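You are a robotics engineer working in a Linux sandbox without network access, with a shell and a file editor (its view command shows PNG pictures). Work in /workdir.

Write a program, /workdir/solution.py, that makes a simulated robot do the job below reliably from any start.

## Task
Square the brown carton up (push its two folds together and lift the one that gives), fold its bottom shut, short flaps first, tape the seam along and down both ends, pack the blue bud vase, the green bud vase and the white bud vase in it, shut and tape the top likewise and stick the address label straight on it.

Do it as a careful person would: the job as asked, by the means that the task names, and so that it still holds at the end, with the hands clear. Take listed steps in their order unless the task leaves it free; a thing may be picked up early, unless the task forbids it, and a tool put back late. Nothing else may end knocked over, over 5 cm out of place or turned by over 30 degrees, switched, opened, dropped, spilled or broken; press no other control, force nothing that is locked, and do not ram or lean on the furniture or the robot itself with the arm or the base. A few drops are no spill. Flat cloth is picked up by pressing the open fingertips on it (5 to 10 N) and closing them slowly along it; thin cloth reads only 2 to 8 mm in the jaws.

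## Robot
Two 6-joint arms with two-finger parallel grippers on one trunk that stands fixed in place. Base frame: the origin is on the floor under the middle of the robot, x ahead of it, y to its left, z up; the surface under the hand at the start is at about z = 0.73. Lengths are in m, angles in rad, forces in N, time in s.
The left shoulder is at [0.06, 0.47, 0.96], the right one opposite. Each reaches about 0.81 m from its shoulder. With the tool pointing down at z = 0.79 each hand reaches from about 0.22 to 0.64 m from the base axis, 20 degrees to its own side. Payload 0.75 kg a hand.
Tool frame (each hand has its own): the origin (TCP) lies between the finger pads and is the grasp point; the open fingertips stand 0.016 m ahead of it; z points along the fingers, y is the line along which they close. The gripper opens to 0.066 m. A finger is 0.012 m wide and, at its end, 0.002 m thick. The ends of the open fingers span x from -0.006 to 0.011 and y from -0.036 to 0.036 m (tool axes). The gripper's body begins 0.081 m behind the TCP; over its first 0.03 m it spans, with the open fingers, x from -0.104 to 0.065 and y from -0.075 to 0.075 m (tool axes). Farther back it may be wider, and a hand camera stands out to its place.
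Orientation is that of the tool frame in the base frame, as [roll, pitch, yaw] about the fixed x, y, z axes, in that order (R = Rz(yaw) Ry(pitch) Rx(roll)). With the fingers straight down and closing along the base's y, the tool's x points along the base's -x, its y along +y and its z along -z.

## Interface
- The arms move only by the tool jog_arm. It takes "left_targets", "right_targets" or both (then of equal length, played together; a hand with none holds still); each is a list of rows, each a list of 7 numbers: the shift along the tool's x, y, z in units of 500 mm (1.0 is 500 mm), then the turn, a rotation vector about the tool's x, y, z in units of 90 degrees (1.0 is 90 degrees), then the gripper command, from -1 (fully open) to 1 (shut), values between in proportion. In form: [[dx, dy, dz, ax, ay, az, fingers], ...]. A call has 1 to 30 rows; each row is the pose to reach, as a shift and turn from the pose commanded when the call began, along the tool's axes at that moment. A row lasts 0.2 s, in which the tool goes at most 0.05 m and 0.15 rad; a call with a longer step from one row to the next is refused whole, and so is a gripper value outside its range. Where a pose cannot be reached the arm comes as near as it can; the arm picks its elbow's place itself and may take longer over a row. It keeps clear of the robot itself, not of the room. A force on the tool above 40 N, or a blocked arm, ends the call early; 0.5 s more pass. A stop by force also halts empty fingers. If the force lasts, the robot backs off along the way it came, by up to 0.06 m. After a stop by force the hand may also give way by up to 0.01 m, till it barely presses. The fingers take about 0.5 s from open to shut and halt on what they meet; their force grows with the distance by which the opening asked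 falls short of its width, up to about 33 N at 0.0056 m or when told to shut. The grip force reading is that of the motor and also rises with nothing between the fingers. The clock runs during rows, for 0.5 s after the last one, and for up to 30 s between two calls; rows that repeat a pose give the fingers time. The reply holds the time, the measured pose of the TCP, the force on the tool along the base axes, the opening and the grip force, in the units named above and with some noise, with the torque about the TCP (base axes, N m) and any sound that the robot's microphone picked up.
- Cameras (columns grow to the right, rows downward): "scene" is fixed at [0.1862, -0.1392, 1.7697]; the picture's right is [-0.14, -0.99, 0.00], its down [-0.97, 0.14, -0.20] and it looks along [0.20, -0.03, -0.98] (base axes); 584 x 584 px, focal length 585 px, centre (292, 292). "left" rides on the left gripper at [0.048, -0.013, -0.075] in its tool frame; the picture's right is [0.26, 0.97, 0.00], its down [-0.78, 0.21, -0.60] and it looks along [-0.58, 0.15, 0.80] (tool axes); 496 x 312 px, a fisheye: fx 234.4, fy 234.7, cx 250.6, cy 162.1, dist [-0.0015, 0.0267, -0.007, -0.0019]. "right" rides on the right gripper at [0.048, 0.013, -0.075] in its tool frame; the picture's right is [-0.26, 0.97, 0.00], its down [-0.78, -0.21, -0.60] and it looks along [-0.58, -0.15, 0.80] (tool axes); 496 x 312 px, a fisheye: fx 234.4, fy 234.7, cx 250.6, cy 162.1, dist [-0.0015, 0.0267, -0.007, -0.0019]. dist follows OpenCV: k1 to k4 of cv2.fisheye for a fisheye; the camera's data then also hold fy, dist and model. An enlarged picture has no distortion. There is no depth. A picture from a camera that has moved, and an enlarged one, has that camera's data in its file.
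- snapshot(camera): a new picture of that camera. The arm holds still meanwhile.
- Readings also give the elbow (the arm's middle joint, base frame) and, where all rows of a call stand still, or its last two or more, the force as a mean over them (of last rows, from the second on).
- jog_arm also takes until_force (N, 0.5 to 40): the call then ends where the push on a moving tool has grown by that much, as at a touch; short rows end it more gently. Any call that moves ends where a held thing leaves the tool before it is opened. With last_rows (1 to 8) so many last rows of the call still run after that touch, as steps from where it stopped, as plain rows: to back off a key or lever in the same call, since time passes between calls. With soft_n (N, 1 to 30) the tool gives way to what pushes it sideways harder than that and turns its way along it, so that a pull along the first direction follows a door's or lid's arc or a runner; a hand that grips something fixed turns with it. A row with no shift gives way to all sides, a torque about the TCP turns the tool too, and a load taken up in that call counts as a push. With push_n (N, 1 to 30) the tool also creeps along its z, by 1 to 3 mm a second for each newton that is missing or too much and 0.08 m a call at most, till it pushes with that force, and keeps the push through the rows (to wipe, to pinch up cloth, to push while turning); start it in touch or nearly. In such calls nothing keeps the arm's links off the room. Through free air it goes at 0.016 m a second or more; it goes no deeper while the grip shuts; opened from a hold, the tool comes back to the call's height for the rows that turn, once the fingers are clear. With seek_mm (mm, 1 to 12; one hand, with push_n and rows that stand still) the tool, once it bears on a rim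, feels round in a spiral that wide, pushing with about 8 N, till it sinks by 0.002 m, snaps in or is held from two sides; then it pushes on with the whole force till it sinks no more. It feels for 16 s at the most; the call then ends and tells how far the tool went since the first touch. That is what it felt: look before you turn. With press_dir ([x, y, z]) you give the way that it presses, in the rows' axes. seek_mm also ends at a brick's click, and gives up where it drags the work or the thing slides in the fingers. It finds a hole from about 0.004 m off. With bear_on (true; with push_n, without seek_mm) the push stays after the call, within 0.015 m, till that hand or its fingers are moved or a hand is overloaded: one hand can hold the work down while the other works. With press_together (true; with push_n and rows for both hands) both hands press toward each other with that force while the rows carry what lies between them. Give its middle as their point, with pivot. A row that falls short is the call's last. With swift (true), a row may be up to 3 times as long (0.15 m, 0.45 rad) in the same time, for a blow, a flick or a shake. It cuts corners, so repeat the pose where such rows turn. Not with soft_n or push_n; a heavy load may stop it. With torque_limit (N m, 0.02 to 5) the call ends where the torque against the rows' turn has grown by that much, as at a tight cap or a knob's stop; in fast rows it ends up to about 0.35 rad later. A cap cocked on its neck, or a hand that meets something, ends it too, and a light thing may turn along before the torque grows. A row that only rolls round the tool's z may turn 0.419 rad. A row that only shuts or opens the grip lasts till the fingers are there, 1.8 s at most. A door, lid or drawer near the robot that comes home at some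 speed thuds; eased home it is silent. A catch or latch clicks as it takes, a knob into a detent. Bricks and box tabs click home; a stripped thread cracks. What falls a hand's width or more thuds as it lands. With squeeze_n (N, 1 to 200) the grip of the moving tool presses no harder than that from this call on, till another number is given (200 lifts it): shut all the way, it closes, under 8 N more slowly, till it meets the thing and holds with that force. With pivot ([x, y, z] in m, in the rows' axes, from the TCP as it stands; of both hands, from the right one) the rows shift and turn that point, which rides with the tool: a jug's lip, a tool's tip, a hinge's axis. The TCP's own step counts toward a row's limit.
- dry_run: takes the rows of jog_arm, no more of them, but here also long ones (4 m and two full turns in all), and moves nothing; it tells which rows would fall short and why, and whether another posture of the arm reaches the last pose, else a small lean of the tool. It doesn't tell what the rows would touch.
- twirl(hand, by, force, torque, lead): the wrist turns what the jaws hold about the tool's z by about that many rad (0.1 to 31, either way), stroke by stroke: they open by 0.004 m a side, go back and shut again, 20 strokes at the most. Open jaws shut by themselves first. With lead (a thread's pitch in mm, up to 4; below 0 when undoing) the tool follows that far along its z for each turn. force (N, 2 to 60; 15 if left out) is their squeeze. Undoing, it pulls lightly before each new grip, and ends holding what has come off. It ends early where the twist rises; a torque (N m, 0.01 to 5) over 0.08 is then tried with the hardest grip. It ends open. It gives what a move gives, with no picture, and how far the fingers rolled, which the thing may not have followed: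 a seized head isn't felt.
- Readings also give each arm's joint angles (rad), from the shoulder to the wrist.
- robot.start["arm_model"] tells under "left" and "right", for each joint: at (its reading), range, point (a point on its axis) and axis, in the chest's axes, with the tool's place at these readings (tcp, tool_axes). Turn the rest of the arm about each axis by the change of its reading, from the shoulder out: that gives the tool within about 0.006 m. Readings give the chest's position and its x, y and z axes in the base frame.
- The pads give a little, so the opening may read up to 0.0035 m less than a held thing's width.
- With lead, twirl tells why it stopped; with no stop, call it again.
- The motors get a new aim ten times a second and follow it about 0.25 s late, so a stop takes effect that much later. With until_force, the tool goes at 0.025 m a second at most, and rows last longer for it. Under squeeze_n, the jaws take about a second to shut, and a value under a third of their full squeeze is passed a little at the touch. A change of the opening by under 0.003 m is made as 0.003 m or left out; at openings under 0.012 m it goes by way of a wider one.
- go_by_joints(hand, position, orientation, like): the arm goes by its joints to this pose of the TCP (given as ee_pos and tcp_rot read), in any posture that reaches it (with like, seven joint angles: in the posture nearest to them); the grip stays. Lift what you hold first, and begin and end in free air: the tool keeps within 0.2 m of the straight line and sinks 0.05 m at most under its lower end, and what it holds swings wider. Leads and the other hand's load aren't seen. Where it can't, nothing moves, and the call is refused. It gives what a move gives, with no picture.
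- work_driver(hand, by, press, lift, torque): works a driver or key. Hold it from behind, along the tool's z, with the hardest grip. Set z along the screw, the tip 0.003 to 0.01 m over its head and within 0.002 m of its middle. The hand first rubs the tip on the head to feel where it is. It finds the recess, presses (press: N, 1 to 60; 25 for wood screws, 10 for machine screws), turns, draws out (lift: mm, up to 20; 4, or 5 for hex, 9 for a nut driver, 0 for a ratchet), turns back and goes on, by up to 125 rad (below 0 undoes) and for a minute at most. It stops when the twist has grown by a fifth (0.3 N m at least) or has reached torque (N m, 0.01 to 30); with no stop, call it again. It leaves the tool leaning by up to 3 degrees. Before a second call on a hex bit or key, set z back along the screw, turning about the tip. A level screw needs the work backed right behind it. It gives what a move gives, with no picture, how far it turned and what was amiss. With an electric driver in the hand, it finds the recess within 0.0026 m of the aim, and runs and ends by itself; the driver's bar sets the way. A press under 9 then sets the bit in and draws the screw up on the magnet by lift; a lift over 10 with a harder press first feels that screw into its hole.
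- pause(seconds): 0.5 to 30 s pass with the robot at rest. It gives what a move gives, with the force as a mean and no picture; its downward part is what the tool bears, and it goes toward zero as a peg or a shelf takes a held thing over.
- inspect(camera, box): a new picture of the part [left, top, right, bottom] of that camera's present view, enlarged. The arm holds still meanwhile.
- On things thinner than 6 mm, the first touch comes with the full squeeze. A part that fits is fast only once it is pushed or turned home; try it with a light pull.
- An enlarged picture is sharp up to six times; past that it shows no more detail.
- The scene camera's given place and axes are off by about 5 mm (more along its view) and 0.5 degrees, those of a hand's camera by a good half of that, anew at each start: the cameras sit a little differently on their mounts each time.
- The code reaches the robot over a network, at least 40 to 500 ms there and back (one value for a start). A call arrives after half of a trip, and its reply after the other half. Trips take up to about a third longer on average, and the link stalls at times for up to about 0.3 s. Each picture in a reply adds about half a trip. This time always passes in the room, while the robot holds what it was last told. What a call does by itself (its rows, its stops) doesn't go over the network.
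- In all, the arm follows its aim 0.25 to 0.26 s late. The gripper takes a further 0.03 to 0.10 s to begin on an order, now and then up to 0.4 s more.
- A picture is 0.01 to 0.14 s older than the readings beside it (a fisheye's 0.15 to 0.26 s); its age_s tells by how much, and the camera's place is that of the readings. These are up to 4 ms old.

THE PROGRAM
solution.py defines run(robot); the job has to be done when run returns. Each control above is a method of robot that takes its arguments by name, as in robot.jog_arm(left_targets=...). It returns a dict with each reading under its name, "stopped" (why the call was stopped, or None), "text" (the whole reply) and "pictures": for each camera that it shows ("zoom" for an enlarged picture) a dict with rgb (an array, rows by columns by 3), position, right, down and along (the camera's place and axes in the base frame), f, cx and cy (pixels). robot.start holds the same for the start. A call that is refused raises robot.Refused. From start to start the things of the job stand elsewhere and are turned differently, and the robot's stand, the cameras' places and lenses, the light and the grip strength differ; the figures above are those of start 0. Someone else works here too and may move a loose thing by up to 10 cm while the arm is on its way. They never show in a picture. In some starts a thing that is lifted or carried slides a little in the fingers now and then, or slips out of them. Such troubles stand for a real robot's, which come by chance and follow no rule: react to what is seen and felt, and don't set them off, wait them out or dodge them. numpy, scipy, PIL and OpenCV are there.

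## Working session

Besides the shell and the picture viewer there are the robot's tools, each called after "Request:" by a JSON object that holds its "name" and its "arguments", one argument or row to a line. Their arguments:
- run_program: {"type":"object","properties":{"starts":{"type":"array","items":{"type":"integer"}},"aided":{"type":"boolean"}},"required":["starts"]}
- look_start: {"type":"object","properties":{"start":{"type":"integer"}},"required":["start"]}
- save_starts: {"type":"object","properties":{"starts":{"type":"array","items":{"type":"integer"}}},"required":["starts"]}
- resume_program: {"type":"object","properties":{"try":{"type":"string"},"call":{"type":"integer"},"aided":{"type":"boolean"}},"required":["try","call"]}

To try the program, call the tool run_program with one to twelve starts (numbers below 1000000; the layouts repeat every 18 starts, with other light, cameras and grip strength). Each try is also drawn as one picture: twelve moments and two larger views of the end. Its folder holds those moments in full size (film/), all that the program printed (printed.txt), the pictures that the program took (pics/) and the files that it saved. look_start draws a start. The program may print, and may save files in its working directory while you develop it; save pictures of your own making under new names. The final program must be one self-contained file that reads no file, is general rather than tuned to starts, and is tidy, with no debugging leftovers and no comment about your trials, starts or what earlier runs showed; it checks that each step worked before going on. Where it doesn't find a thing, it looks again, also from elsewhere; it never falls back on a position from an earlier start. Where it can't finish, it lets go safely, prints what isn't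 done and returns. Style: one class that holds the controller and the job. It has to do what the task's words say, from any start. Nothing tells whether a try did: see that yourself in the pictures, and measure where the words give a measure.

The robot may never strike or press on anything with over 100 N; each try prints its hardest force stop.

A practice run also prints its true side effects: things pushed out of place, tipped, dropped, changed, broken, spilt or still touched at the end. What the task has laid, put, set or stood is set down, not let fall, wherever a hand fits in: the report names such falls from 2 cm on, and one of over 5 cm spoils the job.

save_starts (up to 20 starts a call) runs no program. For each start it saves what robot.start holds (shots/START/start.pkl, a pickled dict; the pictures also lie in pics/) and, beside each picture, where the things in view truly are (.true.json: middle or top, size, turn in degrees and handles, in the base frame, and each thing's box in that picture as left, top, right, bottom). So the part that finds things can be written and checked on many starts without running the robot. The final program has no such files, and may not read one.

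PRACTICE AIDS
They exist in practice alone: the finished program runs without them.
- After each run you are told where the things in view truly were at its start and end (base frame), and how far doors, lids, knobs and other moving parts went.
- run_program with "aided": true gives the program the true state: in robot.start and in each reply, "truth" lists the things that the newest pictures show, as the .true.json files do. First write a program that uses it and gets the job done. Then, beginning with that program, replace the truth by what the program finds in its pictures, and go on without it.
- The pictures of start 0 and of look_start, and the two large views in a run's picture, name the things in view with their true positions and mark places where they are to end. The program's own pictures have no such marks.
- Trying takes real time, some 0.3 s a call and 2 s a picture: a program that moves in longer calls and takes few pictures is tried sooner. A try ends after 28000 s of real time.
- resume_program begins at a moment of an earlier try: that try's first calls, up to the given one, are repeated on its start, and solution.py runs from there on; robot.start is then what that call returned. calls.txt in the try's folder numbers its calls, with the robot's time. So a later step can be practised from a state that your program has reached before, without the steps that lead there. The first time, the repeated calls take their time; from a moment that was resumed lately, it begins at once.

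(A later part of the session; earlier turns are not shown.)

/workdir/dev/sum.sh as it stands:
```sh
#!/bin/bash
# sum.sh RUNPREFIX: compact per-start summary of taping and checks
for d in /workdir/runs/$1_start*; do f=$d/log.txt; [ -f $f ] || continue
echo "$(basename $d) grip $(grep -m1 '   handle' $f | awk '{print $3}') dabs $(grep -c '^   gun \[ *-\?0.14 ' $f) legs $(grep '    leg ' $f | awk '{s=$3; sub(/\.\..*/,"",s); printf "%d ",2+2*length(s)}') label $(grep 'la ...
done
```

Request:
{"name": "run_program", "arguments": {
  "starts": [4030,4031,4032,4033,4034,4035]
}}

```text
start 4030: the program ran to its end; ended at 2200 s after 1209 calls; force stops 0; side effects: none; picture: runs/133_start4030/film.png
truly, at the start (base frame, m): bud vase middle [0.313, 0.179, 0.777], turned 133.0 degrees; brown carton inside top [0.422, -0.09, 0.798], turned -125.0 degrees; bud vase middle [0.384, 0.114, 0.777], turned 133.0 degrees; bud vase middle [0.405, 0.206, 0.777], turned 133.0 degrees; address label middle [0.55, 0.105, 0.805], turned -88.0 degrees; brown carton back bottom flap middle [0.316, -0.174, 0.74], turned to 0.0 degrees (shut 90.0, open 0.0); vase board middle [0.377, 0.173, 0.736], turned -47.0 degrees; brown carton front bottom flap middle [0.39, -0.067, 0.732], turned to 0.0 degrees (shut 90.0, open 0.0); brown carton left bottom flap middle [0.413, -0.041, 0.738], turned to 0.0 degrees (shut 90.0, open 0.0); brown carton back wall middle [0.383, -0.22, 0.74], turned to 178.0 degrees (shut 90.0, open 0.0); brown carton left wall middle [0.477, -0.085, 0.738], turned to 2.0 degrees (shut 90.0, open 0.0); brown carton back top flap middle [0.45, -0.267, 0.74], turned to 0.0 degrees (shut 90.0, open 0.0); brown carton front top flap middle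 [0.524, -0.16, 0.732], turned to 0.0 degrees (shut 90.0, open 0.0); brown carton left top flap middle [0.54, -0.129, 0.738], turned to 0.0 degrees (shut 90.0, open 0.0); label feeder middle [0.582, 0.106, 0.767], turned -88.0 degrees
truly, at the end (base frame, m): brown carton middle [0.438, -0.116, 0.78], turned -40.0 degrees; address label middle [0.419, -0.145, 0.83], turned -129.0 degrees; brown carton back top flap middle [0.374, -0.194, 0.828], turned to 89.8 degrees (shut 90.0, open 0.0); brown carton left top flap middle [0.343, -0.123, 0.824], turned to 90.0 degrees (shut 90.0, open 0.0); brown carton back wall middle [0.352, -0.219, 0.78], turned to 90.7 degrees (shut 90.0, open 0.0); brown carton left wall middle [0.317, -0.102, 0.78], turned to 89.3 degrees (shut 90.0, open 0.0); brown carton front top flap middle [0.416, -0.142, 0.828], turned to 90.4 degrees (shut 90.0, open 0.0); brown carton right top flap middle [0.447, -0.212, 0.824], turned to 90.0 degrees (shut 90.0, open 0.0); vase board middle [0.408, 0.202, 0.736], turned -47.0 degrees; brown carton right wall middle [0.473, -0.234, 0.78], turned to 89.3 degrees (shut 90.0, open 0.0)
truly, parts that move: brown carton back bottom flap turns from 90 (shut) to 0 (open) degrees: 0 at the start, -28.2 to 90.5 on the way, 90 at the end; brown carton front bottom flap turns from 90 (shut) to 0 (open) degrees: 0 at the start, -21.5 to 90.5 on the way, 90 at the end; brown carton left bottom flap turns from 90 (shut) to 0 (open) degrees: 0 at the start, 0 to 139.1 on the way, 89.6 at the end; brown carton back wall turns from 90 (shut) to 0 (open) degrees: 178 at the start, 45 to 178 on the way, 90.7 at the end; brown carton left wall turns from 90 (shut) to 0 (open) degrees: 2 at the start, 2 to 135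 on the way, 89.3 at the end; brown carton back top flap turns from 90 (shut) to 0 (open) degrees: 0 at the start, -26 to 90.4 on the way, 89.8 at the end; brown carton front top flap turns from 90 (shut) to 0 (open) degrees: 0 at the start, -26.9 to 90.4 on the way, 90.4 at the end; brown carton left top flap turns from 90 (shut) to 0 (open) degrees: 0 at the start, 0 to 140.8 on the way, 90 at the end
TROUBLE 5 call 445 <run_path>.Trouble: the tape does not cover the seam and both ends
end 2199.5 calls 1205 real 1166 step 14 MB 233

start 4031: the program ran to its end; ended at 1818 s after 1099 calls; force stops 0; side effects: none; picture: runs/133_start4031/film.png
truly, at the start (base frame, m): brown carton middle [0.479, -0.243, 0.732], turned -77.0 degrees; bud vase middle [0.439, 0.109, 0.777], turned -94.0 degrees; brown carton inside top [0.438, -0.253, 0.798], turned -77.0 degrees; bud vase middle [0.437, 0.205, 0.777], turned -94.0 degrees; bud vase middle [0.356, 0.157, 0.777], turned -94.0 degrees; address label middle [0.589, 0.015, 0.805], turned -88.0 degrees; brown carton left bottom flap middle [0.396, -0.226, 0.738], turned to 0.0 degrees (shut 90.0, open 0.0); brown carton left wall middle [0.472, -0.209, 0.738], turned to 2.0 degrees (shut 90.0, open 0.0); brown carton front bottom flap middle [0.4, -0.261, 0.732], turned to 0.0 degrees (shut 90.0, open 0.0); brown carton left top flap middle [0.547, -0.192, 0.738], turned to 0.0 degrees (shut 90.0, open 0.0); brown carton front top flap middle [0.559, -0.226, 0.732], turned to 0.0 degrees (shut 90.0, open 0.0); brown carton back wall middle [0.508, -0.37, 0.74], turned to 178.0 degrees (shut 90.0, open 0.0); brown carton back bottom flap middle [0.428, -0.388, 0.74], turned to 0.0 degrees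 (shut 90.0, open 0.0); brown carton back top flap middle [0.587, -0.352, 0.74], turned to 0.0 degrees (shut 90.0, open 0.0); label feeder middle [0.621, 0.017, 0.767], turned -88.0 degrees; vase board middle [0.399, 0.16, 0.736], turned 86.0 degrees
truly, at the end (base frame, m): brown carton middle [0.449, -0.115, 0.78], turned -41.0 degrees; address label middle [0.43, -0.142, 0.83], turned -130.0 degrees; brown carton back top flap middle [0.386, -0.193, 0.828], turned to 89.7 degrees (shut 90.0, open 0.0); brown carton left top flap middle [0.355, -0.122, 0.824], turned to 90.0 degrees (shut 90.0, open 0.0); brown carton back wall middle [0.365, -0.219, 0.78], turned to 91.3 degrees (shut 90.0, open 0.0); brown carton left wall middle [0.33, -0.101, 0.78], turned to 88.7 degrees (shut 90.0, open 0.0); brown carton front top flap middle [0.428, -0.14, 0.828], turned to 90.4 degrees (shut 90.0, open 0.0); brown carton right top flap middle [0.459, -0.212, 0.824], turned to 90.1 degrees (shut 90.0, open 0.0); vase board middle [0.399, 0.16, 0.736], turned 86.0 degrees; brown carton right wall middle [0.484, -0.233, 0.78], turned to 88.7 degrees (shut 90.0, open 0.0)
truly, parts that move: brown carton left bottom flap turns from 90 (shut) to 0 (open) degrees: 0 at the start, 0 to 140.8 on the way, 89.6 at the end; brown carton left wall turns from 90 (shut) to 0 (open) degrees: 2 at the start, 2 to 135 on the way, 88.7 at the end; brown carton front bottom flap turns from 90 (shut) to 0 (open) degrees: 0 at the start, -17.4 to 90.4 on the way, 90 at the end; brown carton left top flap turns from 90 (shut) to 0 (open) degrees: 0 at the start, 0 to 139.7 on the way, 90 at the end; brown carton front top flap turns from 90 (shut) to 0 (open) degrees: 0 at the start,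 -23.9 to 90.4 on the way, 90.4 at the end; brown carton back wall turns from 90 (shut) to 0 (open) degrees: 178 at the start, 45 to 178 on the way, 91.3 at the end; brown carton back bottom flap turns from 90 (shut) to 0 (open) degrees: 0 at the start, -30 to 90.4 on the way, 90 at the end; brown carton back top flap turns from 90 (shut) to 0 (open) degrees: 0 at the start, -23.6 to 90.4 on the way, 89.7 at the end
TROUBLE 11 call 778 <run_path>.Trouble: the right hand has lost its hold
end 1817.4 calls 1097 real 966 step 14 MB 233

start 4032: the program ran to its end; ended at 1053 s after 658 calls; force stops 10, the hardest at 40 N; side effects: parcel is still touched; parcel left bottom is still touched; parcel gun is still touched; parcel back bottom is still touched; parcel front bottom is still touched; picture: runs/133_start4032/film.png
truly, at the start (base frame, m): brown carton middle [0.414, -0.231, 0.732], turned -92.0 degrees; bud vase middle [0.402, -0.038, 0.777], turned -91.0 degrees; brown carton inside top [0.372, -0.23, 0.798], turned -92.0 degrees; bud vase middle [0.395, 0.058, 0.777], turned -91.0 degrees; bud vase middle [0.316, 0.006, 0.777], turned -91.0 degrees; address label middle [0.538, -0.045, 0.805], turned -74.0 degrees; brown carton left wall middle [0.415, -0.196, 0.738], turned to 2.0 degrees (shut 90.0, open 0.0); brown carton left bottom flap middle [0.338, -0.193, 0.738], turned to 0.0 degrees (shut 90.0, open 0.0); brown carton front bottom flap middle [0.333, -0.228, 0.732], turned to 0.0 degrees (shut 90.0, open 0.0); brown carton back wall middle [0.409, -0.361, 0.74], turned to 178.0 degrees (shut 90.0, open 0.0); brown carton left top flap middle [0.493, -0.199, 0.738], turned to 0.0 degrees (shut 90.0, open 0.0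); brown carton front top flap middle [0.495, -0.235, 0.732], turned to 0.0 degrees (shut 90.0, open 0.0); brown carton back bottom flap middle [0.327, -0.358, 0.74], turned to 0.0 degrees (shut 90.0, open 0.0); vase board middle [0.36, 0.01, 0.736], turned 89.0 degrees; brown carton back top flap middle [0.49, -0.364, 0.74], turned to 0.0 degrees (shut 90.0, open 0.0); label feeder middle [0.569, -0.036, 0.767], turned -74.0 degrees
truly, at the end (base frame, m): brown carton middle [0.391, -0.202, 0.844], turned -19.0 degrees; bud vase middle [0.402, 0.001, 0.777], turned -92.0 degrees; brown carton inside top [0.413, -0.139, 0.886], turned -19.0 degrees; bud vase middle [0.398, 0.098, 0.777], turned -92.0 degrees; bud vase middle [0.318, 0.047, 0.777], turned -92.0 degrees; address label middle [0.538, -0.045, 0.805], turned -74.0 degrees; brown carton left bottom flap middle [0.349, -0.118, 0.877], turned to 110.4 degrees (shut 90.0, open 0.0); red tape gun middle [0.336, -0.275, 0.954], turned -167.0 degrees; brown carton front bottom flap middle [0.393, -0.196, 0.925], turned to 11.1 degrees (shut 90.0, open 0.0); brown carton left wall middle [0.32, -0.106, 0.844], turned to 87.6 degrees (shut 90.0, open 0.0); brown carton back bottom flap middle [0.429, -0.109, 0.892], turned to 90.4 degrees (shut 90.0, open 0.0); brown carton right bottom flap middle [0.481, -0.162, 0.888], turned to 90.0 degrees (shut 90.0, open 0.0); brown carton back wall middle [0.441, -0.078, 0.844], turned to 92.4 degrees (shut 90.0, open 0.0); brown carton front top flap middle [0.392, -0.2, 0.763], turned to 3.3 degrees (shut 90.0, open 0.0); brown carton left top flap middle [0.32, -0.106, 0.766], turned to -0.0 degrees (shut 90.0, open 0.0); brown carton right wall middle [0.512, -0.174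, 0.844], turned to 87.6 degrees (shut 90.0, open 0.0)
truly, parts that move: brown carton left wall turns from 90 (shut) to 0 (open) degrees: 2 at the start, 2 to 135 on the way, 87.6 at the end; brown carton left bottom flap turns from 90 (shut) to 0 (open) degrees: 0 at the start, 0 to 140.4 on the way, 110.4 at the end; brown carton front bottom flap turns from 90 (shut) to 0 (open) degrees: 0 at the start, -22.3 to 90.4 on the way, 11.1 at the end; brown carton back wall turns from 90 (shut) to 0 (open) degrees: 178 at the start, 45 to 178 on the way, 92.4 at the end; brown carton left top flap turns from 90 (shut) to 0 (open) degrees: 0 at the start, 0 to 0 on the way, -0 at the end; brown carton front top flap turns from 90 (shut) to 0 (open) degrees: 0 at the start, -0.6 to 3.4 on the way, 3.3 at the end; brown carton back bottom flap turns from 90 (shut) to 0 (open) degrees: 0 at the start, -28.5 to 90.4 on the way, 90.4 at the end; brown carton back top flap turns from 90 (shut) to 0 (open) degrees: 0 at the start, -0.5 to 2 on the way, 0.4 at the end
TROUBLE 5 call 388 at 40 N (the readings are from after the stop); the commanded pose is now the measured one
TROUBLE 5 call 491 at 40 N (the readings are from after the stop); the commanded pose is now the measured one
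TROUBLE 5 call 580 at 40 N (the readings are from after the stop); the commanded pose is now the measured one
TROUBLE 5 call 588 at 40 N (the readings are from after the stop); the commanded pose is now the measured one
6, in attempt
    try: return super().attempt(name, step)
                ~~~~~~~~~~~~~~~^^^^^^^^^^^^
  File "solution.py", line 2335, in attempt
    step()
    ~~~~^^
  File "solution.py", line 2259, in shut_and_tape
    self.take_gun()
    ~~~~~~~~~~~~~^^
  File "solution.py", line 1825, in take_gun
    self.find_gun()
    ~~~~~~~~~~~~~^^
  File "solution.py", line 1467, in find_gun
    self.gun = self.search_table('the tape gun', 'right', [*centre[:2], GUN_Z], 0.36, fit)
                                                            ~~~~~~^^^^
TypeError: 'NoneType' object is not subscriptable

end 1052.3 calls 658 real 585 step 5 MB 233

start 4033: the program ran to its end; ended at 1759 s after 1054 calls; force stops 0; side effects: none; picture: runs/133_start4033/film.png
truly, at the start (base frame, m): bud vase middle [0.342, 0.189, 0.777], turned 94.0 degrees; brown carton inside top [0.432, -0.186, 0.798], turned -123.0 degrees; bud vase middle [0.357, 0.094, 0.777], turned 94.0 degrees; bud vase middle [0.431, 0.152, 0.777], turned 94.0 degrees; address label middle [0.561, 0.0, 0.805], turned -103.0 degrees; vase board middle [0.388, 0.144, 0.736], turned -86.0 degrees; brown carton left bottom flap middle [0.422, -0.137, 0.738], turned to 0.0 degrees (shut 90.0, open 0.0); brown carton front bottom flap middle [0.4, -0.164, 0.732], turned to 0.0 degrees (shut 90.0, open 0.0); brown carton back bottom flap middle [0.328, -0.272, 0.74], turned to 0.0 degrees (shut 90.0, open 0.0); brown carton left wall middle [0.487, -0.18, 0.738], turned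 to 2.0 degrees (shut 90.0, open 0.0); brown carton right bottom flap middle [0.312, -0.304, 0.734], turned to -0.0 degrees (shut 90.0, open 0.0); brown carton back wall middle [0.396, -0.317, 0.74], turned to 178.0 degrees (shut 90.0, open 0.0); label feeder middle [0.592, -0.007, 0.767], turned -103.0 degrees; brown carton left top flap middle [0.552, -0.222, 0.738], turned to 0.0 degrees (shut 90.0, open 0.0); brown carton front top flap middle [0.535, -0.254, 0.732], turned to 0.0 degrees (shut 90.0, open 0.0); brown carton back top flap middle [0.464, -0.362, 0.74], turned to 0.0 degrees (shut 90.0, open 0.0)
truly, at the end (base frame, m): brown carton middle [0.44, -0.108, 0.78], turned -41.0 degrees; address label middle [0.42, -0.138, 0.83], turned -130.0 degrees; brown carton back top flap middle [0.375, -0.186, 0.828], turned to 89.8 degrees (shut 90.0, open 0.0); brown carton left top flap middle [0.345, -0.114, 0.824], turned to 90.1 degrees (shut 90.0, open 0.0); brown carton back wall middle [0.354, -0.211, 0.78], turned to 90.8 degrees (shut 90.0, open 0.0); brown carton left wall middle [0.32, -0.093, 0.78], turned to 89.2 degrees (shut 90.0, open 0.0); brown carton front top flap middle [0.418, -0.134, 0.828], turned to 90.4 degrees (shut 90.0, open 0.0); brown carton right top flap middle [0.448, -0.205, 0.824], turned to 90.1 degrees (shut 90.0, open 0.0); vase board middle [0.386, 0.184, 0.736], turned -87.0 degrees; brown carton right wall middle [0.474, -0.226, 0.78], turned to 89.2 degrees (shut 90.0, open 0.0)
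truly, parts that move: brown carton left bottom flap turns from 90 (shut) to 0 (open) degrees: 0 at the start, 0 to 140.6 on the way, 89.7 at the end; brown carton front bottom flap turns from 90 (shut) to 0 (open) degrees: 0 at the start, -23.6 to 90.6 on the way, 90 at the end; brown carton back bottom flap turns from 90 (shut) to 0 (open) degrees: 0 at the start, -28.2 to 90.7 on the way, 90 at the end; brown carton left wall turns from 90 (shut) to 0 (open) degrees: 2 at the start, 2 to 135 on the way, 89.2 at the end; brown carton right bottom flap turns from 90 (shut) to 0 (open) degrees: -0 at the start, -0 to 156.6 on the way, 89.7 at the end; brown carton back wall turns from 90 (shut) to 0 (open) degrees: 178 at the start, 45 to 178 on the way, 90.8 at the end; brown carton left top flap turns from 90 (shut) to 0 (open) degrees: 0 at the start, 0 to 139.4 on the way, 90.1 at the end; brown carton front top flap turns from 90 (shut) to 0 (open) degrees: 0 at the start, -23.2 to 90.4 on the way, 90.4 at the end
end 1758.5 calls 1054 real 939 step 14 MB 232

start 4034: the program ran to its end; ended at 1591 s after 1104 calls; force stops 0; side effects: none; picture: runs/133_start4034/film.png
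truly, at the start (base frame, m): brown carton middle [0.481, -0.206, 0.732], turned -89.0 degrees; bud vase middle [0.383, 0.098, 0.777], turned 88.0 degrees; brown carton inside top [0.439, -0.207, 0.798], turned -89.0 degrees; bud vase middle [0.388, 0.002, 0.777], turned 88.0 degrees; bud vase middle [0.467, 0.053, 0.777], turned 88.0 degrees; address label middle [0.594, 0.073, 0.805], turned -88.0 degrees; vase board middle [0.424, 0.049, 0.736], turned -92.0 degrees; brown carton left bottom flap middle [0.403, -0.173, 0.738], turned to 0.0 degrees (shut 90.0, open 0.0); brown carton front bottom flap middle [0.4, -0.208, 0.732], turned to 0.0 degrees (shut 90.0, open 0.0); brown carton left wall middle [0.48, -0.171, 0.738], turned to 2.0 degrees (shut 90.0, open 0.0); brown carton back bottom flap middle [0.402, -0.338, 0.74], turned to 0.0 degrees (shut 90.0, open 0.0); label feeder middle [0.626, 0.074, 0.767], turned -88.0 degrees; brown carton back wall middle [0.484, -0.336, 0.74], turned to 178.0 degrees (shut 90.0, open 0.0); brown carton left top flap middle [0.558, -0.169, 0.738], turned to 0.0 degrees (shut 90.0, open 0.0); brown carton front top flap middle [0.562, -0.204, 0.732], turned to 0.0 degrees (shut 90.0, open 0.0); brown carton back top flap middle [0.565, -0.334, 0.74], turned to 0.0 degrees (shut 90.0, open 0.0)
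truly, at the end (base frame, m): brown carton middle [0.46, -0.113, 0.78], turned -40.0 degrees; address label middle [0.443, -0.139, 0.83], turned -129.0 degrees; brown carton back top flap middle [0.397, -0.191, 0.828], turned to 89.7 degrees (shut 90.0, open 0.0); brown carton left top flap middle [0.366, -0.12, 0.824], turned to 90.0 degrees (shut 90.0, open 0.0); brown carton back wall middle [0.376, -0.217, 0.78], turned to 91.3 degrees (shut 90.0, open 0.0); brown carton left wall middle [0.34, -0.099, 0.78], turned to 88.7 degrees (shut 90.0, open 0.0); brown carton front top flap middle [0.438, -0.138, 0.828], turned to 90.4 degrees (shut 90.0, open 0.0); brown carton right top flap middle [0.47, -0.21, 0.824], turned to 90.2 degrees (shut 90.0, open 0.0); brown carton right wall middle [0.495, -0.231, 0.78], turned to 88.7 degrees (shut 90.0, open 0.0); vase board middle [0.426, 0.088, 0.736], turned -93.0 degrees
truly, parts that move: brown carton left bottom flap turns from 90 (shut) to 0 (open) degrees: 0 at the start, 0 to 141.2 on the way, 89.7 at the end; brown carton front bottom flap turns from 90 (shut) to 0 (open) degrees: 0 at the start, -15 to 90.4 on the way, 90 at the end; brown carton left wall turns from 90 (shut) to 0 (open) degrees: 2 at the start, 2 to 135.1 on the way, 88.7 at the end; brown carton back bottom flap turns from 90 (shut) to 0 (open) degrees: 0 at the start, -30.2 to 90.4 on the way, 90 at the end; brown carton back wall turns from 90 (shut) to 0 (open) degrees: 178 at the start, 45 to 178 on the way, 91.3 at the end; brown carton left top flap turns from 90 (shut) to 0 (open) degrees: 0 at the start, 0 to 142.4 on the way, 90 at the end; brown carton front top flap turns from 90 (shut) to 0 (open) degrees: 0 at the start,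 -23.8 to 90.4 on the way, 90.4 at the end; brown carton back top flap turns from 90 (shut) to 0 (open) degrees: 0 at the start, -20.8 to 90.4 on the way, 89.7 at the end
TROUBLE 10 call 735 <run_path>.Trouble: the right hand has lost its hold
end 1590.9 calls 1104 real 899 step 14 MB 233

start 4035: the program ran to its end; ended at 1775 s after 1176 calls; force stops 5, the hardest at 40 N; side effects: none; picture: runs/133_start4035/film.png
truly, at the start (base frame, m): bud vase middle [0.38, 0.05, 0.777], turned 71.0 degrees; brown carton inside top [0.447, -0.244, 0.798], turned -109.0 degrees; bud vase middle [0.356, -0.044, 0.777], turned 71.0 degrees; bud vase middle [0.447, -0.019, 0.777], turned 71.0 degrees; address label middle [0.59, 0.017, 0.805], turned -110.0 degrees; brown carton left bottom flap middle [0.425, -0.199, 0.738], turned to 0.0 degrees (shut 90.0, open 0.0); brown carton front bottom flap middle [0.41, -0.231, 0.732], turned to 0.0 degrees (shut 90.0, open 0.0); brown carton left wall middle [0.498, -0.224, 0.738], turned to 2.0 degrees (shut 90.0, open 0.0); brown carton back bottom flap middle [0.368, -0.354, 0.74], turned to 0.0 degrees (shut 90.0, open 0.0); brown carton back wall middle [0.445, -0.38, 0.74], turned to 178.0 degrees (shut 90.0, open 0.0); brown carton left top flap middle [0.571, -0.249, 0.738], turned to 0.0 degrees (shut 90.0, open 0.0); brown carton front top flap middle [0.564, -0.284, 0.732], turned to 0.0 degrees (shut 90.0, open 0.0); vase board middle [0.405, -0.01, 0.736], turned -109.0 degrees; brown carton back top flap middle [0.522, -0.407, 0.74], turned to 0.0 degrees (shut 90.0, open 0.0); label feeder middle [0.62, 0.006, 0.767], turned -110.0 degrees; red tape gun middle [0.47, -0.57, 0.759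], turned -10.0 degrees
truly, at the end (base frame, m): brown carton middle [0.433, -0.137, 0.78], turned -36.0 degrees; address label middle [0.42, -0.165, 0.83], turned -124.0 degrees; brown carton left top flap middle [0.339, -0.151, 0.824], turned to 90.3 degrees (shut 90.0, open 0.0); brown carton back top flap middle [0.376, -0.219, 0.828], turned to 89.8 degrees (shut 90.0, open 0.0); brown carton left wall middle [0.312, -0.132, 0.78], turned to 89.3 degrees (shut 90.0, open 0.0); brown carton back wall middle [0.357, -0.246, 0.78], turned to 90.7 degrees (shut 90.0, open 0.0); brown carton front top flap middle [0.414, -0.164, 0.828], turned to 90.4 degrees (shut 90.0, open 0.0); brown carton right top flap middle [0.451, -0.232, 0.824], turned to 90.3 degrees (shut 90.0, open 0.0); brown carton right wall middle [0.478, -0.251, 0.78], turned to 89.3 degrees (shut 90.0, open 0.0); vase board middle [0.419, 0.028, 0.736], turned -111.0 degrees
truly, parts that move: brown carton left bottom flap turns from 90 (shut) to 0 (open) degrees: 0 at the start, 0 to 139.3 on the way, 89.7 at the end; brown carton front bottom flap turns from 90 (shut) to 0 (open) degrees: 0 at the start, -25.7 to 90.4 on the way, 90 at the end; brown carton left wall turns from 90 (shut) to 0 (open) degrees: 2 at the start, 2 to 135 on the way, 89.3 at the end; brown carton back bottom flap turns from 90 (shut) to 0 (open) degrees: 0 at the start, -30.2 to 90.4 on the way, 90 at the end; brown carton back wall turns from 90 (shut) to 0 (open) degrees: 178 at the start, 45 to 178 on the way, 90.7 at the end; brown carton left top flap turns from 90 (shut) to 0 (open) degrees: 0 at the start, 0 to 138.8 on the way, 90.3 at the end; brown carton front top flap turns from 90 (shut) to 0 (open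) degrees: 0 at the start, -27.3 to 90.4 on the way, 90.4 at the end; brown carton back top flap turns from 90 (shut) to 0 (open) degrees: 0 at the start, -23.7 to 90.4 on the way, 89.8 at the end
TROUBLE 5 call 421 at 40 N (the readings are from after the stop); the commanded pose is now the measured one
TROUBLE 5 call 429 at 40 N (the readings are from after the stop); the commanded pose is now the measured one
end 1774.6 calls 1176 real 990 step 14 MB 234
```

```bash
cd /workdir; dev/sum.sh 133; flt() { grep -v "^  File\|^    [a-z~^].*(\|Traceback\|^ *[~^]*$" | cut -c1-${W:-170}; }; awk '/STEP 5/,/STEP 6/' runs/133_start4032/log.txt | flt | head -75
```

```text
133_start4030 grip 32.8 dabs 33 legs 58 58 58 58  label  2.374 -2.554 0.972 hold (-90,18,38)(90,0,30)
133_start4031 grip 33.4 dabs 22 legs 58 58 58 58  label  1.873 -0.569 0.403 hold (-90,18,38)(90,0,30)
133_start4032 grip 23.7 dabs 26 legs  label  hold (-90,10,38)
133_start4033 grip 27.5 dabs 22 legs 58 58 58 58  label  2.175 -3.269 0.766 hold (-90,18,38)(90,0,30)
133_start4034 grip 33.0 dabs 22 legs 58 58 58 58  label 4.147 0.897 1.011 hold (-90,18,38)(90,0,30)
133_start4035 grip 24.8 dabs 30 legs 58 58 58 58  label  5.373 -0.055 1.056 hold (-90,0,38)(90,0,30)
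STEP 5 shutting and taping the bottom
   watch [0.0, 0.0, 0.0, 0.0, 0.0]
   box [ 0.396 -0.192] [142.081  89.502  84.779 -10.107  86.524 -12.043] [] 0.8312387791741472
   still [ 1.185 -0.36 ] [ 0.385 -0.064  4.224 -0.722  3.346  1.169] 0.9518716577540107
   box [ 0.403 -0.205] [148.006  87.442  85.145 -10.174  87.942 -12.097] [] 0.8471223021582733
   still [ 0.497 -0.821] [ 0.461 -1.049  3.472 -0.346  0.84   0.059] 0.9811320754716981
  long l [ 0.391 -0.181  0.898] e[-3  0  1] F[-4  5 12] r [ 0.377 -0.208  0.899] e[-1  2  3] F[ 2  1 15]
  two l [ 0.367 -0.185  0.898] e[-4  3  2] F[ 12 -20   8] r [ 0.375 -0.207  0.899] e[-2  3  2] F[ 0  0 15]
  held l [ 0.365 -0.184  0.897] e[-6  5  0] F[ 3 -3 13] r [ 0.351 -0.253  0.964] e[ 0 -1 -3] F[ 7  5 -4]
   gun q [-0.48   0.001  2.469  1.493  0.197  1.402] [-0.48   0.474  2.478  2.726  0.503  0.121] 0.11673066182665291
   gun near [-0.906  0.559 -0.424] 1.0 57
   handle 0.0218 23.7
   slip [ 1.891 -0.835 -2.095] [-0.543 -9.35  -0.39 ] [0.98]
   still [3.613 3.392] [-1.922  0.749  0.     0.     0.     0.   ] 0.75
   slip [-0.314 -0.48  -0.033] [-0.151  0.545  0.003] [0.93, 0.95]
   gun [ -0.14   0.   115.  ] [-0.138 -0.    -0.001] []
   gun [ -0.14   -0.039 120.   ] [-0.138 -0.002 -0.037] []
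   gun [ -0.14   -0.039 120.   ] [-0.137 -0.    -0.04 ] []
   slip [-0.062  0.389  0.14 ] [ 0.353  0.403 -0.454] [0.85, 0.88]
   gun [ -0.14   -0.038 120.   ] [-0.138 -0.001 -0.038] []
   gun [ -0.14   -0.038 120.   ] [-0.136  0.001 -0.04 ] ['heard: rip']
   slip [ 0.652 -0.409  0.151] [0.169 0.132 0.6  ] [0.83, 0.85]
   gun [ -0.14   -0.012 124.   ] [-0.136  0.    -0.012] []
   >> 383 ['stopped in row 3 (right hand): the force on the tool passed its limit at 40 N (the readings are from after the stop); the commanded pose is now the me']
   >> 386 ['stopped in row 3 (right hand): the force on the tool passed its limit at 40 N (the readings are from after the stop); the commanded pose is now the me']
Trouble with shutting and taping the bottom: an arm was stopped: stopped in row 3 (right hand): the force on the tool passed its limit at 40 N (the readings are from afte
TROUBLE 5 call 388 at 40 N (the readings are from after the stop); the commanded pose is now the measured one
dab(-1, 124, LEG_TOPS):
<run_path>.Trouble: an arm was stopped: stopped in row 3 (right hand): the force on the tool passed its limit at 40 N (the readings are from after the stop); the commande
   l [ 0.361 -0.182  0.898] e[-9  6  2] F[-2  5 17] r [ 0.634 -0.328  1.001] e[-2  1 -3] F[-28   2 -10]
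 [626] trouble:  
  things []
   >> 391 ['heard: snap']
  laid l [ 0.366 -0.159  1.025] e[ 2  1 12] F[ 4 -6 -2] r [ 0.417 -0.609  0.74 ] e[ 3 -1  3] F[-10   6   6]
   watch [0.0, 0.0, 0.0, 0.0, 0.47]
   box [ 0.401 -0.2  ] [148.095  88.088  89.591  52.549  89.641  53.132] [0.43, 0.48, 0.55, 0.81, 0.65] 0.8086785009861933
   redder [ -1.  -1.  -0.  -0.  -2.  -1. -12. -12. -10. -13. -13. -14. -11.  -1.  -2.  -1.   0.   0.   1.]
   still [-0.64  -0.256] [-0.07  -0.299  0.752  0.532  0.    -0.613] 0.8797814207650273
  long l [ 0.389 -0.175  0.897] e[-4  0  1] F[ 4 -8 13] r [ 0.374 -0.205  0.9  ] e[-1 -1  3] F[-3 -1 14]
  two l [ 0.365 -0.181  0.897] e[-3  2  0] F[ 12 -20   7] r [ 0.375 -0.204  0.899] e[ 0 -1  2] F[-3 -1 15]
  held l [ 0.363 -0.179  0.898] e[-6  4  1] F[  7 -13  14] r [ 0.347 -0.247  0.966] e[-1 -1  0] F[10  6 -1]
   gun q [-0.493  0.014  2.451  1.46   0.212  1.417] [-0.493  0.478  2.46   2.684  0.493  0.142] 0.1319717186035726
   gun near [-0.752  0.308 -0.427] 1.0 58
   handle 0.0218 23.9
   slip [ 3.976 -1.063 -0.778] [-0.541 -9.117 -0.33 ] [0.97]
   still [1.244 0.499] [-0.171  0.004  0.     0.     0.     0.   ] 0.7428571428571429
   slip [-0.035 -0.193  0.056] [-0.025  0.642  0.314] [0.88, 0.88]
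   gun [ -0.14   0.   115.  ] [-0.138  0.001  0.002] []
   gun [ -0.14   -0.039 120.   ] [-0.139  0.001 -0.04 ] []
   gun [ -0.14   -0.039 120.   ] [-0.137  0.001 -0.037] []
   slip [-0.21   0.819  0.205] [ 0.361  0.166 -0.749] [0.88, 0.86]
   gun [ -0.14   -0.038 120.   ] [-0.137  0.001 -0.037] []
   gun [ -0.14   -0.038 120.   ] [-0.139 -0.001 -0.038] []
   slip [ 0.353 -0.277  0.12 ] [ 0.061 -0.181  0.772] [0.85, 0.85]
   gun [ -0.14   -0.037 120.   ] [-0.14  -0.    -0.038] []
   gun [ -0.14   -0.037 120.   ] [-0.138  0.    -0.037] []
   slip [0.296 0.338 0.131] [ 0.214  0.376 -0.238] [0.83, 0.83]
   gun [ -0.14   -0.033 120.   ] [-0.138 -0.001 -0.033] []
   gun [ -0.14   -0.033 120.   ] [-0.137  0.002 -0.033] []
   slip [0.266 0.067 0.099] [ 0.058 -0.587  0.141] [0.87, 0.87]
   gun [ -0.14   -0.028 120.   ] [-0.139  0.002 -0.029] []
   gun [ -0.14   -0.028 120.   ] [-0.137  0.002 -0.026] ['heard: rip']
   slip [ 0.799 -0.507  0.021] [-0.011  0.65   0.263] [0.85, 0.85]
   gun [ -0.14   -0.012 124.   ] [-0.132  0.003 -0.012] []
   >> 486 ['stopped in row 3 (right hand): the force on the tool passed its limit at 40 N (the readings are from after the stop); the commanded pose is now the me']
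   >> 489 ['stopped in row 3 (right hand): the force on the tool passed its limit at 40 N (the readings are from after the stop); the commanded pose is now the me']
Trouble with shutting and taping the bottom: an arm was stopped: stopped in row 3 (right hand): the force on the tool passed its limit at 40 N (the readings are from afte
TROUBLE 5 call 491 at 40 N (the readings are from after the stop); the commanded pose is now the measured one
dab(-1, 124, LEG_TOPS):
<run_path>.Trouble: an arm was stopped: stopped in row 3 (right hand): the force on the tool passed its limit at 40 N (the readings are from after the stop); the commande
   l [ 0.36  -0.176  0.897] e[-9  7  1] F[  7 -11  20] r [ 0.631 -0.321  1.005] e[0 0 0] F[-31   2 -10]
 [783] trouble:  
  things []
   >> 494 ['heard: snap']
  laid l [ 0.364 -0.151  1.02 ] e[2 2 7] F[ 3 -6 -2] r [ 0.418 -0.611  0.739] e[3 0 4] F[-9  5 13]
```

```bash
cd /workdir; flt() { grep -v "^  File\|^    [a-z~^].*(\|Traceback\|^ *[~^]*$" | cut -c1-${W:-170}; }; awk '/STEP 5/,/STEP 6/' runs/133_start4035/log.txt | flt | sed -n '/aside/,$p' | head -44
```

```text
  aside l [ 0.403 -0.138  0.898] e[0 2 1] F[ 10 -12  17] r [ 0.431 -0.197  1.087] e[-3  1  1] F[ 3  2 -7]
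   gun [ 0.023  0.015 82.     0.     6.   ] [0.025 0.    0.014] ['heard: rip']
   gun [ 0.023  0.014 82.     2.     3.   ] [ 0.027 -0.     0.014] []
   gun [ 0.057  0.014 69.     0.     6.   ] [0.057 0.004 0.014] []
   gun [ 0.057  0.015 69.     2.     3.   ] [0.058 0.003 0.014] ['heard: rip']
   gun [ 0.09   0.015 57.     0.     6.   ] [0.09  0.002 0.014] []
   gun [ 0.09   0.014 57.     2.     3.   ] [0.091 0.001 0.014] []
   gun [ 0.09   0.014 57.    -1.299  8.   ] [0.088 0.002 0.014] ['heard: rip']
   gun [ 0.09   0.014 57.     2.     3.   ] [0.089 0.001 0.013] []
   slip [ 0.795 -0.15   0.039] [ 0.162 -0.752 -0.198] [1.0, 1.0]
   gun [ 0.136  0.018 40.   ] [ 0.134 -0.001  0.022] []
  in l [ 0.383 -0.161  0.897] e[-5  0  0] F[ 10 -13  21] r [ 0.202 -0.043  1.053] e[0 1 2] F[ 2 -9 -5]
   gun [ 0.14  -0.012 23.   ] [ 0.137 -0.001 -0.01 ] []
   gun [ 0.14  -0.012 23.   ] [ 0.136  0.002 -0.009] ['heard: rip']
   slip [ 0.448 -0.519  0.018] [-0.193 -0.906  2.332] [0.97, 0.97]
   gun [ 0.14 -0.03 25.  ] [ 0.137 -0.001 -0.027] []
   gun [ 0.14 -0.03 25.  ] [ 0.136  0.    -0.026] ['heard: rip']
   slip [ 0.159 -0.385 -0.018] [-0.233 -0.362  1.035] [0.97, 0.95]
   gun [ 0.14  -0.042 28.   ] [ 0.137 -0.001 -0.038] []
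   gun [ 0.14  -0.042 28.   ] [ 0.139  0.001 -0.04 ] ['heard: rip']
   slip [0.163 0.057 0.005] [-0.135 -0.341  0.906] [0.95, 0.95]
   >> 555 ['heard: snap']
   gun [ 0.19   0.036 45.   ] [ 0.187 -0.001  0.04 ] ['heard: snap']
  ended l [ 0.381 -0.161  0.898] e[-8  0  0] F[ 4 -5 23] r [ 0.168 -0.021  1.08 ] e[1 0 2] F[  0   2 -12]
   slip [-0.026 -0.437  0.057] [-0.21  -0.711 -0.233] [0.9, 0.9]
  laid l [ 0.455 -0.056  0.98 ] e[-1  3  3] F[ 6 -6 -2] r [ 0.443 -0.582  0.74 ] e[ 4 -1  4] F[-4  1  9]
   box [ 0.399 -0.201] [145.978  88.779  89.869  85.197  89.694  85.981] [0.43, 0.48, 0.46, 0.63, 0.75] 0.7465753424657534
   redder [19. 18. 19. 18. 17. 17. 17. 17. 17. 16. 16. 16. 15. 15. 15. 15. 15. 15. 16.]
   redder [22. 22. 21.]
   redder [11. 11.  9.]
 [927] after:  
MARK m6 call 595 t 928.1
STEP 6 turning the carton over
```

```bash
cd /workdir; flt() { grep -v "^  File\|^    [a-z~^].*(\|Traceback\|^ *[~^]*$" | cut -c1-${W:-170}; }; awk '/STEP 5/,/STEP 6/' runs/133_start4035/log.txt | flt | sed -n '/handle/,$p' | head -36; echo ======; awk '/STEP 5/,/STEP 6/' runs/133_start4032/log.txt | flt | sed -n '/TROUBLE 5 call 580/,$p' | head -30; sed -n '/^def give/,/^$/p;/^JOINT_FR/p;/^STIFF/p;/^LOAD_FR/p' 1_base.py src/1_base.py 2>/dev/null; grep -n "ORDER\|JOINT_" src/1_base.py | head
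```

```text
   handle 0.0221 24.8
   slip [ 5.65  -0.06   2.139] [-0.254 -8.82   0.017] [1.0]
   still [2.297 5.383] [-1.798  0.719  0.     0.     0.     0.   ] 0.7666666666666667
   slip [-0.095  0.108  0.081] [-0.069  0.985  0.506] [0.85, 0.86]
   gun [ -0.14   0.   115.  ] [-0.139  0.001  0.   ] []
   gun [ -0.14   -0.039 120.   ] [-0.138 -0.    -0.039] []
   gun [ -0.14   -0.039 120.   ] [-0.137 -0.001 -0.038] []
   slip [ 0.086 -0.07   0.019] [ 0.076  1.392 -0.694] [0.86, 0.88]
   gun [ -0.14   -0.038 120.   ] [-0.138 -0.001 -0.039] []
   gun [ -0.14   -0.038 120.   ] [-0.134 -0.001 -0.037] ['heard: rip']
   slip [-0.253  0.753  0.207] [ 0.331  0.258 -0.928] [0.86, 0.84]
   gun [ -0.14   -0.012 124.   ] [-0.137 -0.001 -0.013] []
   >> 416 ['stopped in row 3 (right hand): the force on the tool passed its limit at 40 N (the readings are from after the stop); the commanded pose is now the me']
   >> 419 ['stopped in row 3 (right hand): the force on the tool passed its limit at 40 N (the readings are from after the stop); the commanded pose is now the me']
Trouble with shutting and taping the bottom: an arm was stopped: stopped in row 3 (right hand): the force on the tool passed its limit at 40 N (the readings are from afte
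TROUBLE 5 call 421 at 40 N (the readings are from after the stop); the commanded pose is now the measured one
dab(-1, 124, LEG_TOPS):
<run_path>.Trouble: an arm was stopped: stopped in row 3 (right hand): the force on the tool passed its limit at 40 N (the readings are from after the stop); the commande
   l [ 0.359 -0.18   0.897] e[-9  7  1] F[ 4 -9 21] r [ 0.636 -0.326  1.006] e[-1  1 -2] F[-27   2 -10]
 [662] trouble:  
  things []
   >> 424 ['stopped in row 3 (right hand): the force on the tool passed its limit at 40 N (the readings are from after the stop); the commanded pose is now the me']
   >> 427 ['stopped in row 4 (right hand): the force on the tool passed its limit at 40 N (the readings are from after the stop); the commanded pose is now the me']
IN RECOVER , grips)
<run_path>.Trouble: an arm was stopped: stopped in row 4 (right hand): the force on the tool passed its limit at 40 N (the readings are from after the stop); the commande
TROUBLE 5 call 429 at 40 N (the readings are from after the stop); the commanded pose is now the measured one
dab(-1, 124, LEG_TOPS):
<run_path>.Trouble: an arm was stopped: stopped in row 3 (right hand): the force on the tool passed its limit at 40 N (the readings are from after the stop); the commande
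   l [ 0.363 -0.157  1.017] e[2 1 5] F[ 2 -2 -4] r [ 0.634 -0.327  1.031] e[0 1 2] F[ 6  0 -7]
 [671] trouble:  
  things []
   >> 431 ['heard: snap']
  laid l [ 0.363 -0.157  1.027] e[ 2  1 14] F[ 2 -4 -1] r [ 0.444 -0.581  0.741] e[ 5 -2  4] F[-4  0  5]
   watch [0.01, 0.28, 0.0, 0.0, 0.56]
   box [ 0.398 -0.2  ] [146.265  88.868  88.204  52.976  88.042  52.7  ] [0.41, 0.5, 0.56, 0.77, 0.63] 0.772823779193206
   redder [ -2.  -2.  -1.  -3.  -2.  -3.  -4.  -5.  -4.  -6. -11. -10.   2.  -3.  -2.  -2.  -2.  -1.  -1.]
======
TROUBLE 5 call 580 at 40 N (the readings are from after the stop); the commanded pose is now the measured one
dab(-1, 124, LEG_TOPS):
<run_path>.Trouble: an arm was stopped: stopped in row 3 (right hand): the force on the tool passed its limit at 40 N (the readings are from after the stop); the commande
   l [ 0.354 -0.174  0.898] e[-10   6   2] F[-2  4 18] r [ 0.628 -0.317  1.003] e[-1  1  0] F[-31   1 -11]
 [924] trouble:  
  things []
   >> 583 ['stopped in row 3 (right hand): the force on the tool passed its limit at 40 N (the readings are from after the stop); the commanded pose is now the me']
   >> 586 ['stopped in row 3 (right hand): the force on the tool passed its limit at 40 N (the readings are from after the stop); the commanded pose is now the me']
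IN RECOVER , grips)
<run_path>.Trouble: an arm was stopped: stopped in row 3 (right hand): the force on the tool passed its limit at 40 N (the readings are from after the stop); the commande
TROUBLE 5 call 588 at 40 N (the readings are from after the stop); the commanded pose is now the measured one
dab(-1, 124, LEG_TOPS):
<run_path>.Trouble: an arm was stopped: stopped in row 3 (right hand): the force on the tool passed its limit at 40 N (the readings are from after the stop); the commande
   l [ 0.359 -0.15   1.015] e[1 1 2] F[ 4 -9 -1] r [ 0.628 -0.318  1.004] e[-1  0  0] F[-31   2 -11]
 [933] trouble:  
  things []
   >> 590 ['stopped in row 3 (right hand): the force on the tool passed its limit at 40 N (the readings are from after the stop); the commanded pose is now the me']
   >> 593 ['stopped in row 3 (right hand): the force on the tool passed its limit at 40 N (the readings are from after the stop); the commanded pose is now the me']
IN RECOVER , grips)
<run_path>.Trouble: an arm was stopped: stopped in row 3 (right hand): the force on the tool passed its limit at 40 N (the readings are from after the stop); the commande
   >> 597 ['heard: snap']
   watch [0.0, 0.0, 0.0, 0.0]
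   box [ 0.391 -0.193] [148.442  88.142  89.503  53.227  89.418  52.978] [0.35, 0.43, 0.4, 0.6, 0.43] 0.5980392156862745
   still [-11.164   5.102] [-2.232 -0.381  0.09   0.261  0.197  0.153] 0.7616279069767442
   box [ 0.391 -0.198] [150.956  89.385  90.928  52.476  90.252  52.084] [0.27, 0.31, 0.4, 0.59, 0.38] 0.5968992248062015
   redder [ -1.  -1.   0.   0.  -0.  -1. -13.  -9. -12. -15. -15. -15. -11.  -3.  -0.   0.  -0.  -1.   0.]
   still [-0.292  0.038] [ 0.257 -0.682 -0.142 -0.244  0.    -0.192] 0.8652849740932642
  long l [ 0.386 -0.167  0.883] e[  5   6 -14] F[ 6 -4  8] r [ 0.363 -0.206  0.889] e[-2 -2 -8] F[ 4 -2  2]
  two l [ 0.371 -0.172  0.887] e[ 13  11 -10] F[12 -8  3] r [ 0.361 -0.207  0.885] e[ -4  -4 -12] F[ 0 -6  0]
  held l [ 0.36  -0.171  0.88 ] e[  3  11 -16] F[ 13 -16  10] r [ 0.342 -0.247  0.968] e[1 0 2] F[11  6 -4]
JOINT_FRICTION = np.array([0.003, 0.009, 0.009, 0.0033, 0.0048, 0.004])
LOAD_FRICTION = np.array([0, 0.487, 0, 0, 0, 0])
def give(side, q, force, load):
    """How far the soft joints yield to the arm's weight, to a push with that force and to a load (mass, centre)."""
    T, elbow, wrist, axes = chain(side, q)
    pivots = np.array([SHOULDER[side], SHOULDER[side], elbow, wrist, wrist, wrist])
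    upper, fore, hand = elbow - SHOULDER[side], wrist - elbow, T[:3, 3] - wrist
    arms = np.array([0 * Z, 0.059 * upper + 0.046 * fore + 0.012 * hand, 0.019 * fore + 0.008 * hand,
                     0.055 * hand, 0.04 * hand, 0 * Z])
    moments = np.cross(T[:3, 3] - pivots, force) + np.cross(apply(T, load[1]) - pivots, 9.81 * load[0] * Z)
    return np.sum(axes * (np.cross(arms, Z) + moments / JOINT_STIFFNESS[:, None]), axis=1)

26:JOINT_LOW = np.array([-3.054, -1.815, 0.035, -3.054, -1.8326, -3.054])
27:JOINT_HIGH = np.array([3.054, 1.2217, 3.1067, 3.054, 2.199, 3.054])
28:JOINT_FRICTION = np.array([0.003, 0.009, 0.009, 0.0033, 0.0048, 0.004])
30:JOINT_STIFFNESS = np.array([140.0, 265, 227, 50, 50, 15])
206:    return np.sum(axes * (np.cross(arms, Z) + moments / JOINT_STIFFNESS[:, None]), axis=1)
265:    return min((qs - JOINT_LOW).min(), (JOINT_HIGH - qs).min(), qs[:, 2].min() - 0.55,
```

```bash
cd /workdir/src; cat t45.py; sed -n '/^def work_margins/,/^def plan_relay/p' 5_moves.py | head -60; sed -n 289,312p 5_moves.py
```

```text
from t_util import *
import sys
run,tag,side=sys.argv[1:4]; a,b=int(sys.argv[4]),int(sys.argv[5])
D=pickle.load(open(f'/workdir/runs/{run}/shots.pkl','rb'))
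L=[l for l in D['log'] if tag in l[5] and l[0][0] in side]
for k,(s,how,q,o,F,t,m) in list(enumerate(L))[a:b]:
    off=D['errors'][ERRORS[s]][:6]; T=forward(s,q+off); G=forward(s,o[0]+off)
    print(k,s[0],how[:3],tip_of(T),'e',np.round((T-G)[:3,3]*1000).astype(int),'sent',np.round((o[3]-forward(s,q))[:3,3]*1000).astype(int),'push',o[2].round(0),'F',F[:3].round(0),'|F| %.0f'%norm(F[:3]),'q',q.round(2))
def work_margins(site, blocks, edge):
    """Yields the margins (m) that the work on the standing carton would have at a site, with the table's edge at x = edge."""
    frames = [standing(site, upright) for upright in (True, False)]
    yield 0.03 - 0.03 * norm(site[:2] - WORK_SITE[:2]) - 0.005 * abs(site[2] - WORK_SITE[2])
    yield apply(frames[0], [HALF_L, HALF_W, 0])[0] - edge + 0.03
    yield spare(apply(frames[0], CARTON_ROOM), blocks)
    for side in SIDES:
        for k, way in enumerate(WORK_POSES[side], 1):
            for frame in frames[:1] if k == len(WORK_POSES[side]) else frames:
                yield leeway(side, carry(frame, way), STRADDLE, blocks)


def plan_work(blocks, edge):
    ranges = np.arange(0.37, 0.45, 0.015), np.arange(-0.26, -0.15, 0.015), np.arange(130, 165, 6) * DEG
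    return best_site(ranges, WORK_SITE, lambda site: work_margins(site, blocks, edge))


# Vases. A vase's frame lies in its foot, x toward the heading of the hand that holds it.

NECK_OPENING = 0.046
VASE_POINTS = drum(0 * Z, (VASE_RADIUS, 0), (VASE_RADIUS, 0.03))[::2]
# Where the vases go: close round the middle, so that the short flaps can be bent down past them. With each: the hand's
# heading and pitches, for its camera to stay inside the flaps, and the side from which the vase is slid into place.
SLOTS = [((-0.021, 0.034), 90, (80, 72, 64), (0.004, -0.007)), ((-0.021, -0.034), -90, (80, 72, 64), (0.004, 0.004)),
         ((0.024, 0.002), -90, (89,), (0.014, 0))]


def on_neck(pitch, back=0.0):
    R = tool(0, pitch)
    return pose(0.0635 * Z - R @ [0.002, 0, 0.008 + back], R)


def vase_frame(foot, heading):
    return level(*foot, heading)


def best_hold(side, foot, pitches, blocks):
    """The heading and pitch with which a hand best takes or leaves a vase, and the margin that it has."""
    def margins(hold):
        yield 0.03 - 0.004 * abs(wrap(hold[0] - ahead)) - 0.0004 * (pitches[0] - hold[1])
        way = [on_neck(hold[1], 0.06), on_neck(hold[1]), raised(on_neck(hold[1]), 0.035)]
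        yield leeway(side, carry(vase_frame(foot, hold[0]), way), NECK_OPENING, blocks)

    ahead = bearing(foot - SHOULDER[side])
    return best_of([(ahead + turn * DEG, pitch) for pitch in pitches for turn in (0, 20, -20, 45, -45, 80, -80)], margins)


def packing_way(slot, skew):
    """The vase's frames in the carton's frame, from above the flaps down into its slot."""
    (x, y), heading, _, (dx, dy) = slot
    floor, turn = CARD - LONG_H, spin(2, (heading + skew) * DEG)
    lean = -np.sign(x) * np.interp(abs(x + dx), [0.02, 0.04], [4, 10]) * DEG
    return [pose([x + dx, y + dy, floor + up], spin(1, lean) @ turn) for up in (0.185, 0.105, 0.05, 0.009)] + [
        pose([x, y, floor + 0.0015], spin(1, -np.sign(x) * 4 * DEG) @ turn)]


def plan_relay(foot, pitch, pitches, board, edge, blocks):
                         for half, height in ((0.086, 0.004), (0.088, 0.04), (0.1, 0.075))])
WORK_POSES = {'left': [[spreading('left', 18), spreading('left', -28)],
                       [folding_short('left', 0, 0.03), folding_short('left', 95)],
                       [folding_long('left', -10, 0.02), folding_long('left', 90), holding_down(TWO_TIPS, 0, 0), holding_aside(-0.028)],
                       [clamping('left', 0, 0.08, 0.03), clamping('left', 0, 0.02, 0.025), clamping('left', 0, 0.02)]],
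              'right': [[folding_short('right', 0, 0.03), tucking(FAR, 0.07, -0.05), tucking(NEAR, 0.07, 0.035)],
                        [folding_long('right', -10, 0.02), folding_long('right', 90)],
                        [clamping('right', 0, 0.08, 0.03), clamping('right', 0, 0.02, 0.025), clamping('right', 0, 0.02)]]}


def work_margins(site, blocks, edge):
    """Yields the margins (m) that the work on the standing carton would have at a site, with the table's edge at x = edge."""
    frames = [standing(site, upright) for upright in (True, False)]
    yield 0.03 - 0.03 * norm(site[:2] - WORK_SITE[:2]) - 0.005 * abs(site[2] - WORK_SITE[2])
    yield apply(frames[0], [HALF_L, HALF_W, 0])[0] - edge + 0.03
    yield spare(apply(frames[0], CARTON_ROOM), blocks)
    for side in SIDES:
        for k, way in enumerate(WORK_POSES[side], 1):
            for frame in frames[:1] if k == len(WORK_POSES[side]) else frames:
                yield leeway(side, carry(frame, way), STRADDLE, blocks)


def plan_work(blocks, edge):
    ranges = np.arange(0.37, 0.45, 0.015), np.arange(-0.26, -0.15, 0.015), np.arange(130, 165, 6) * DEG
```

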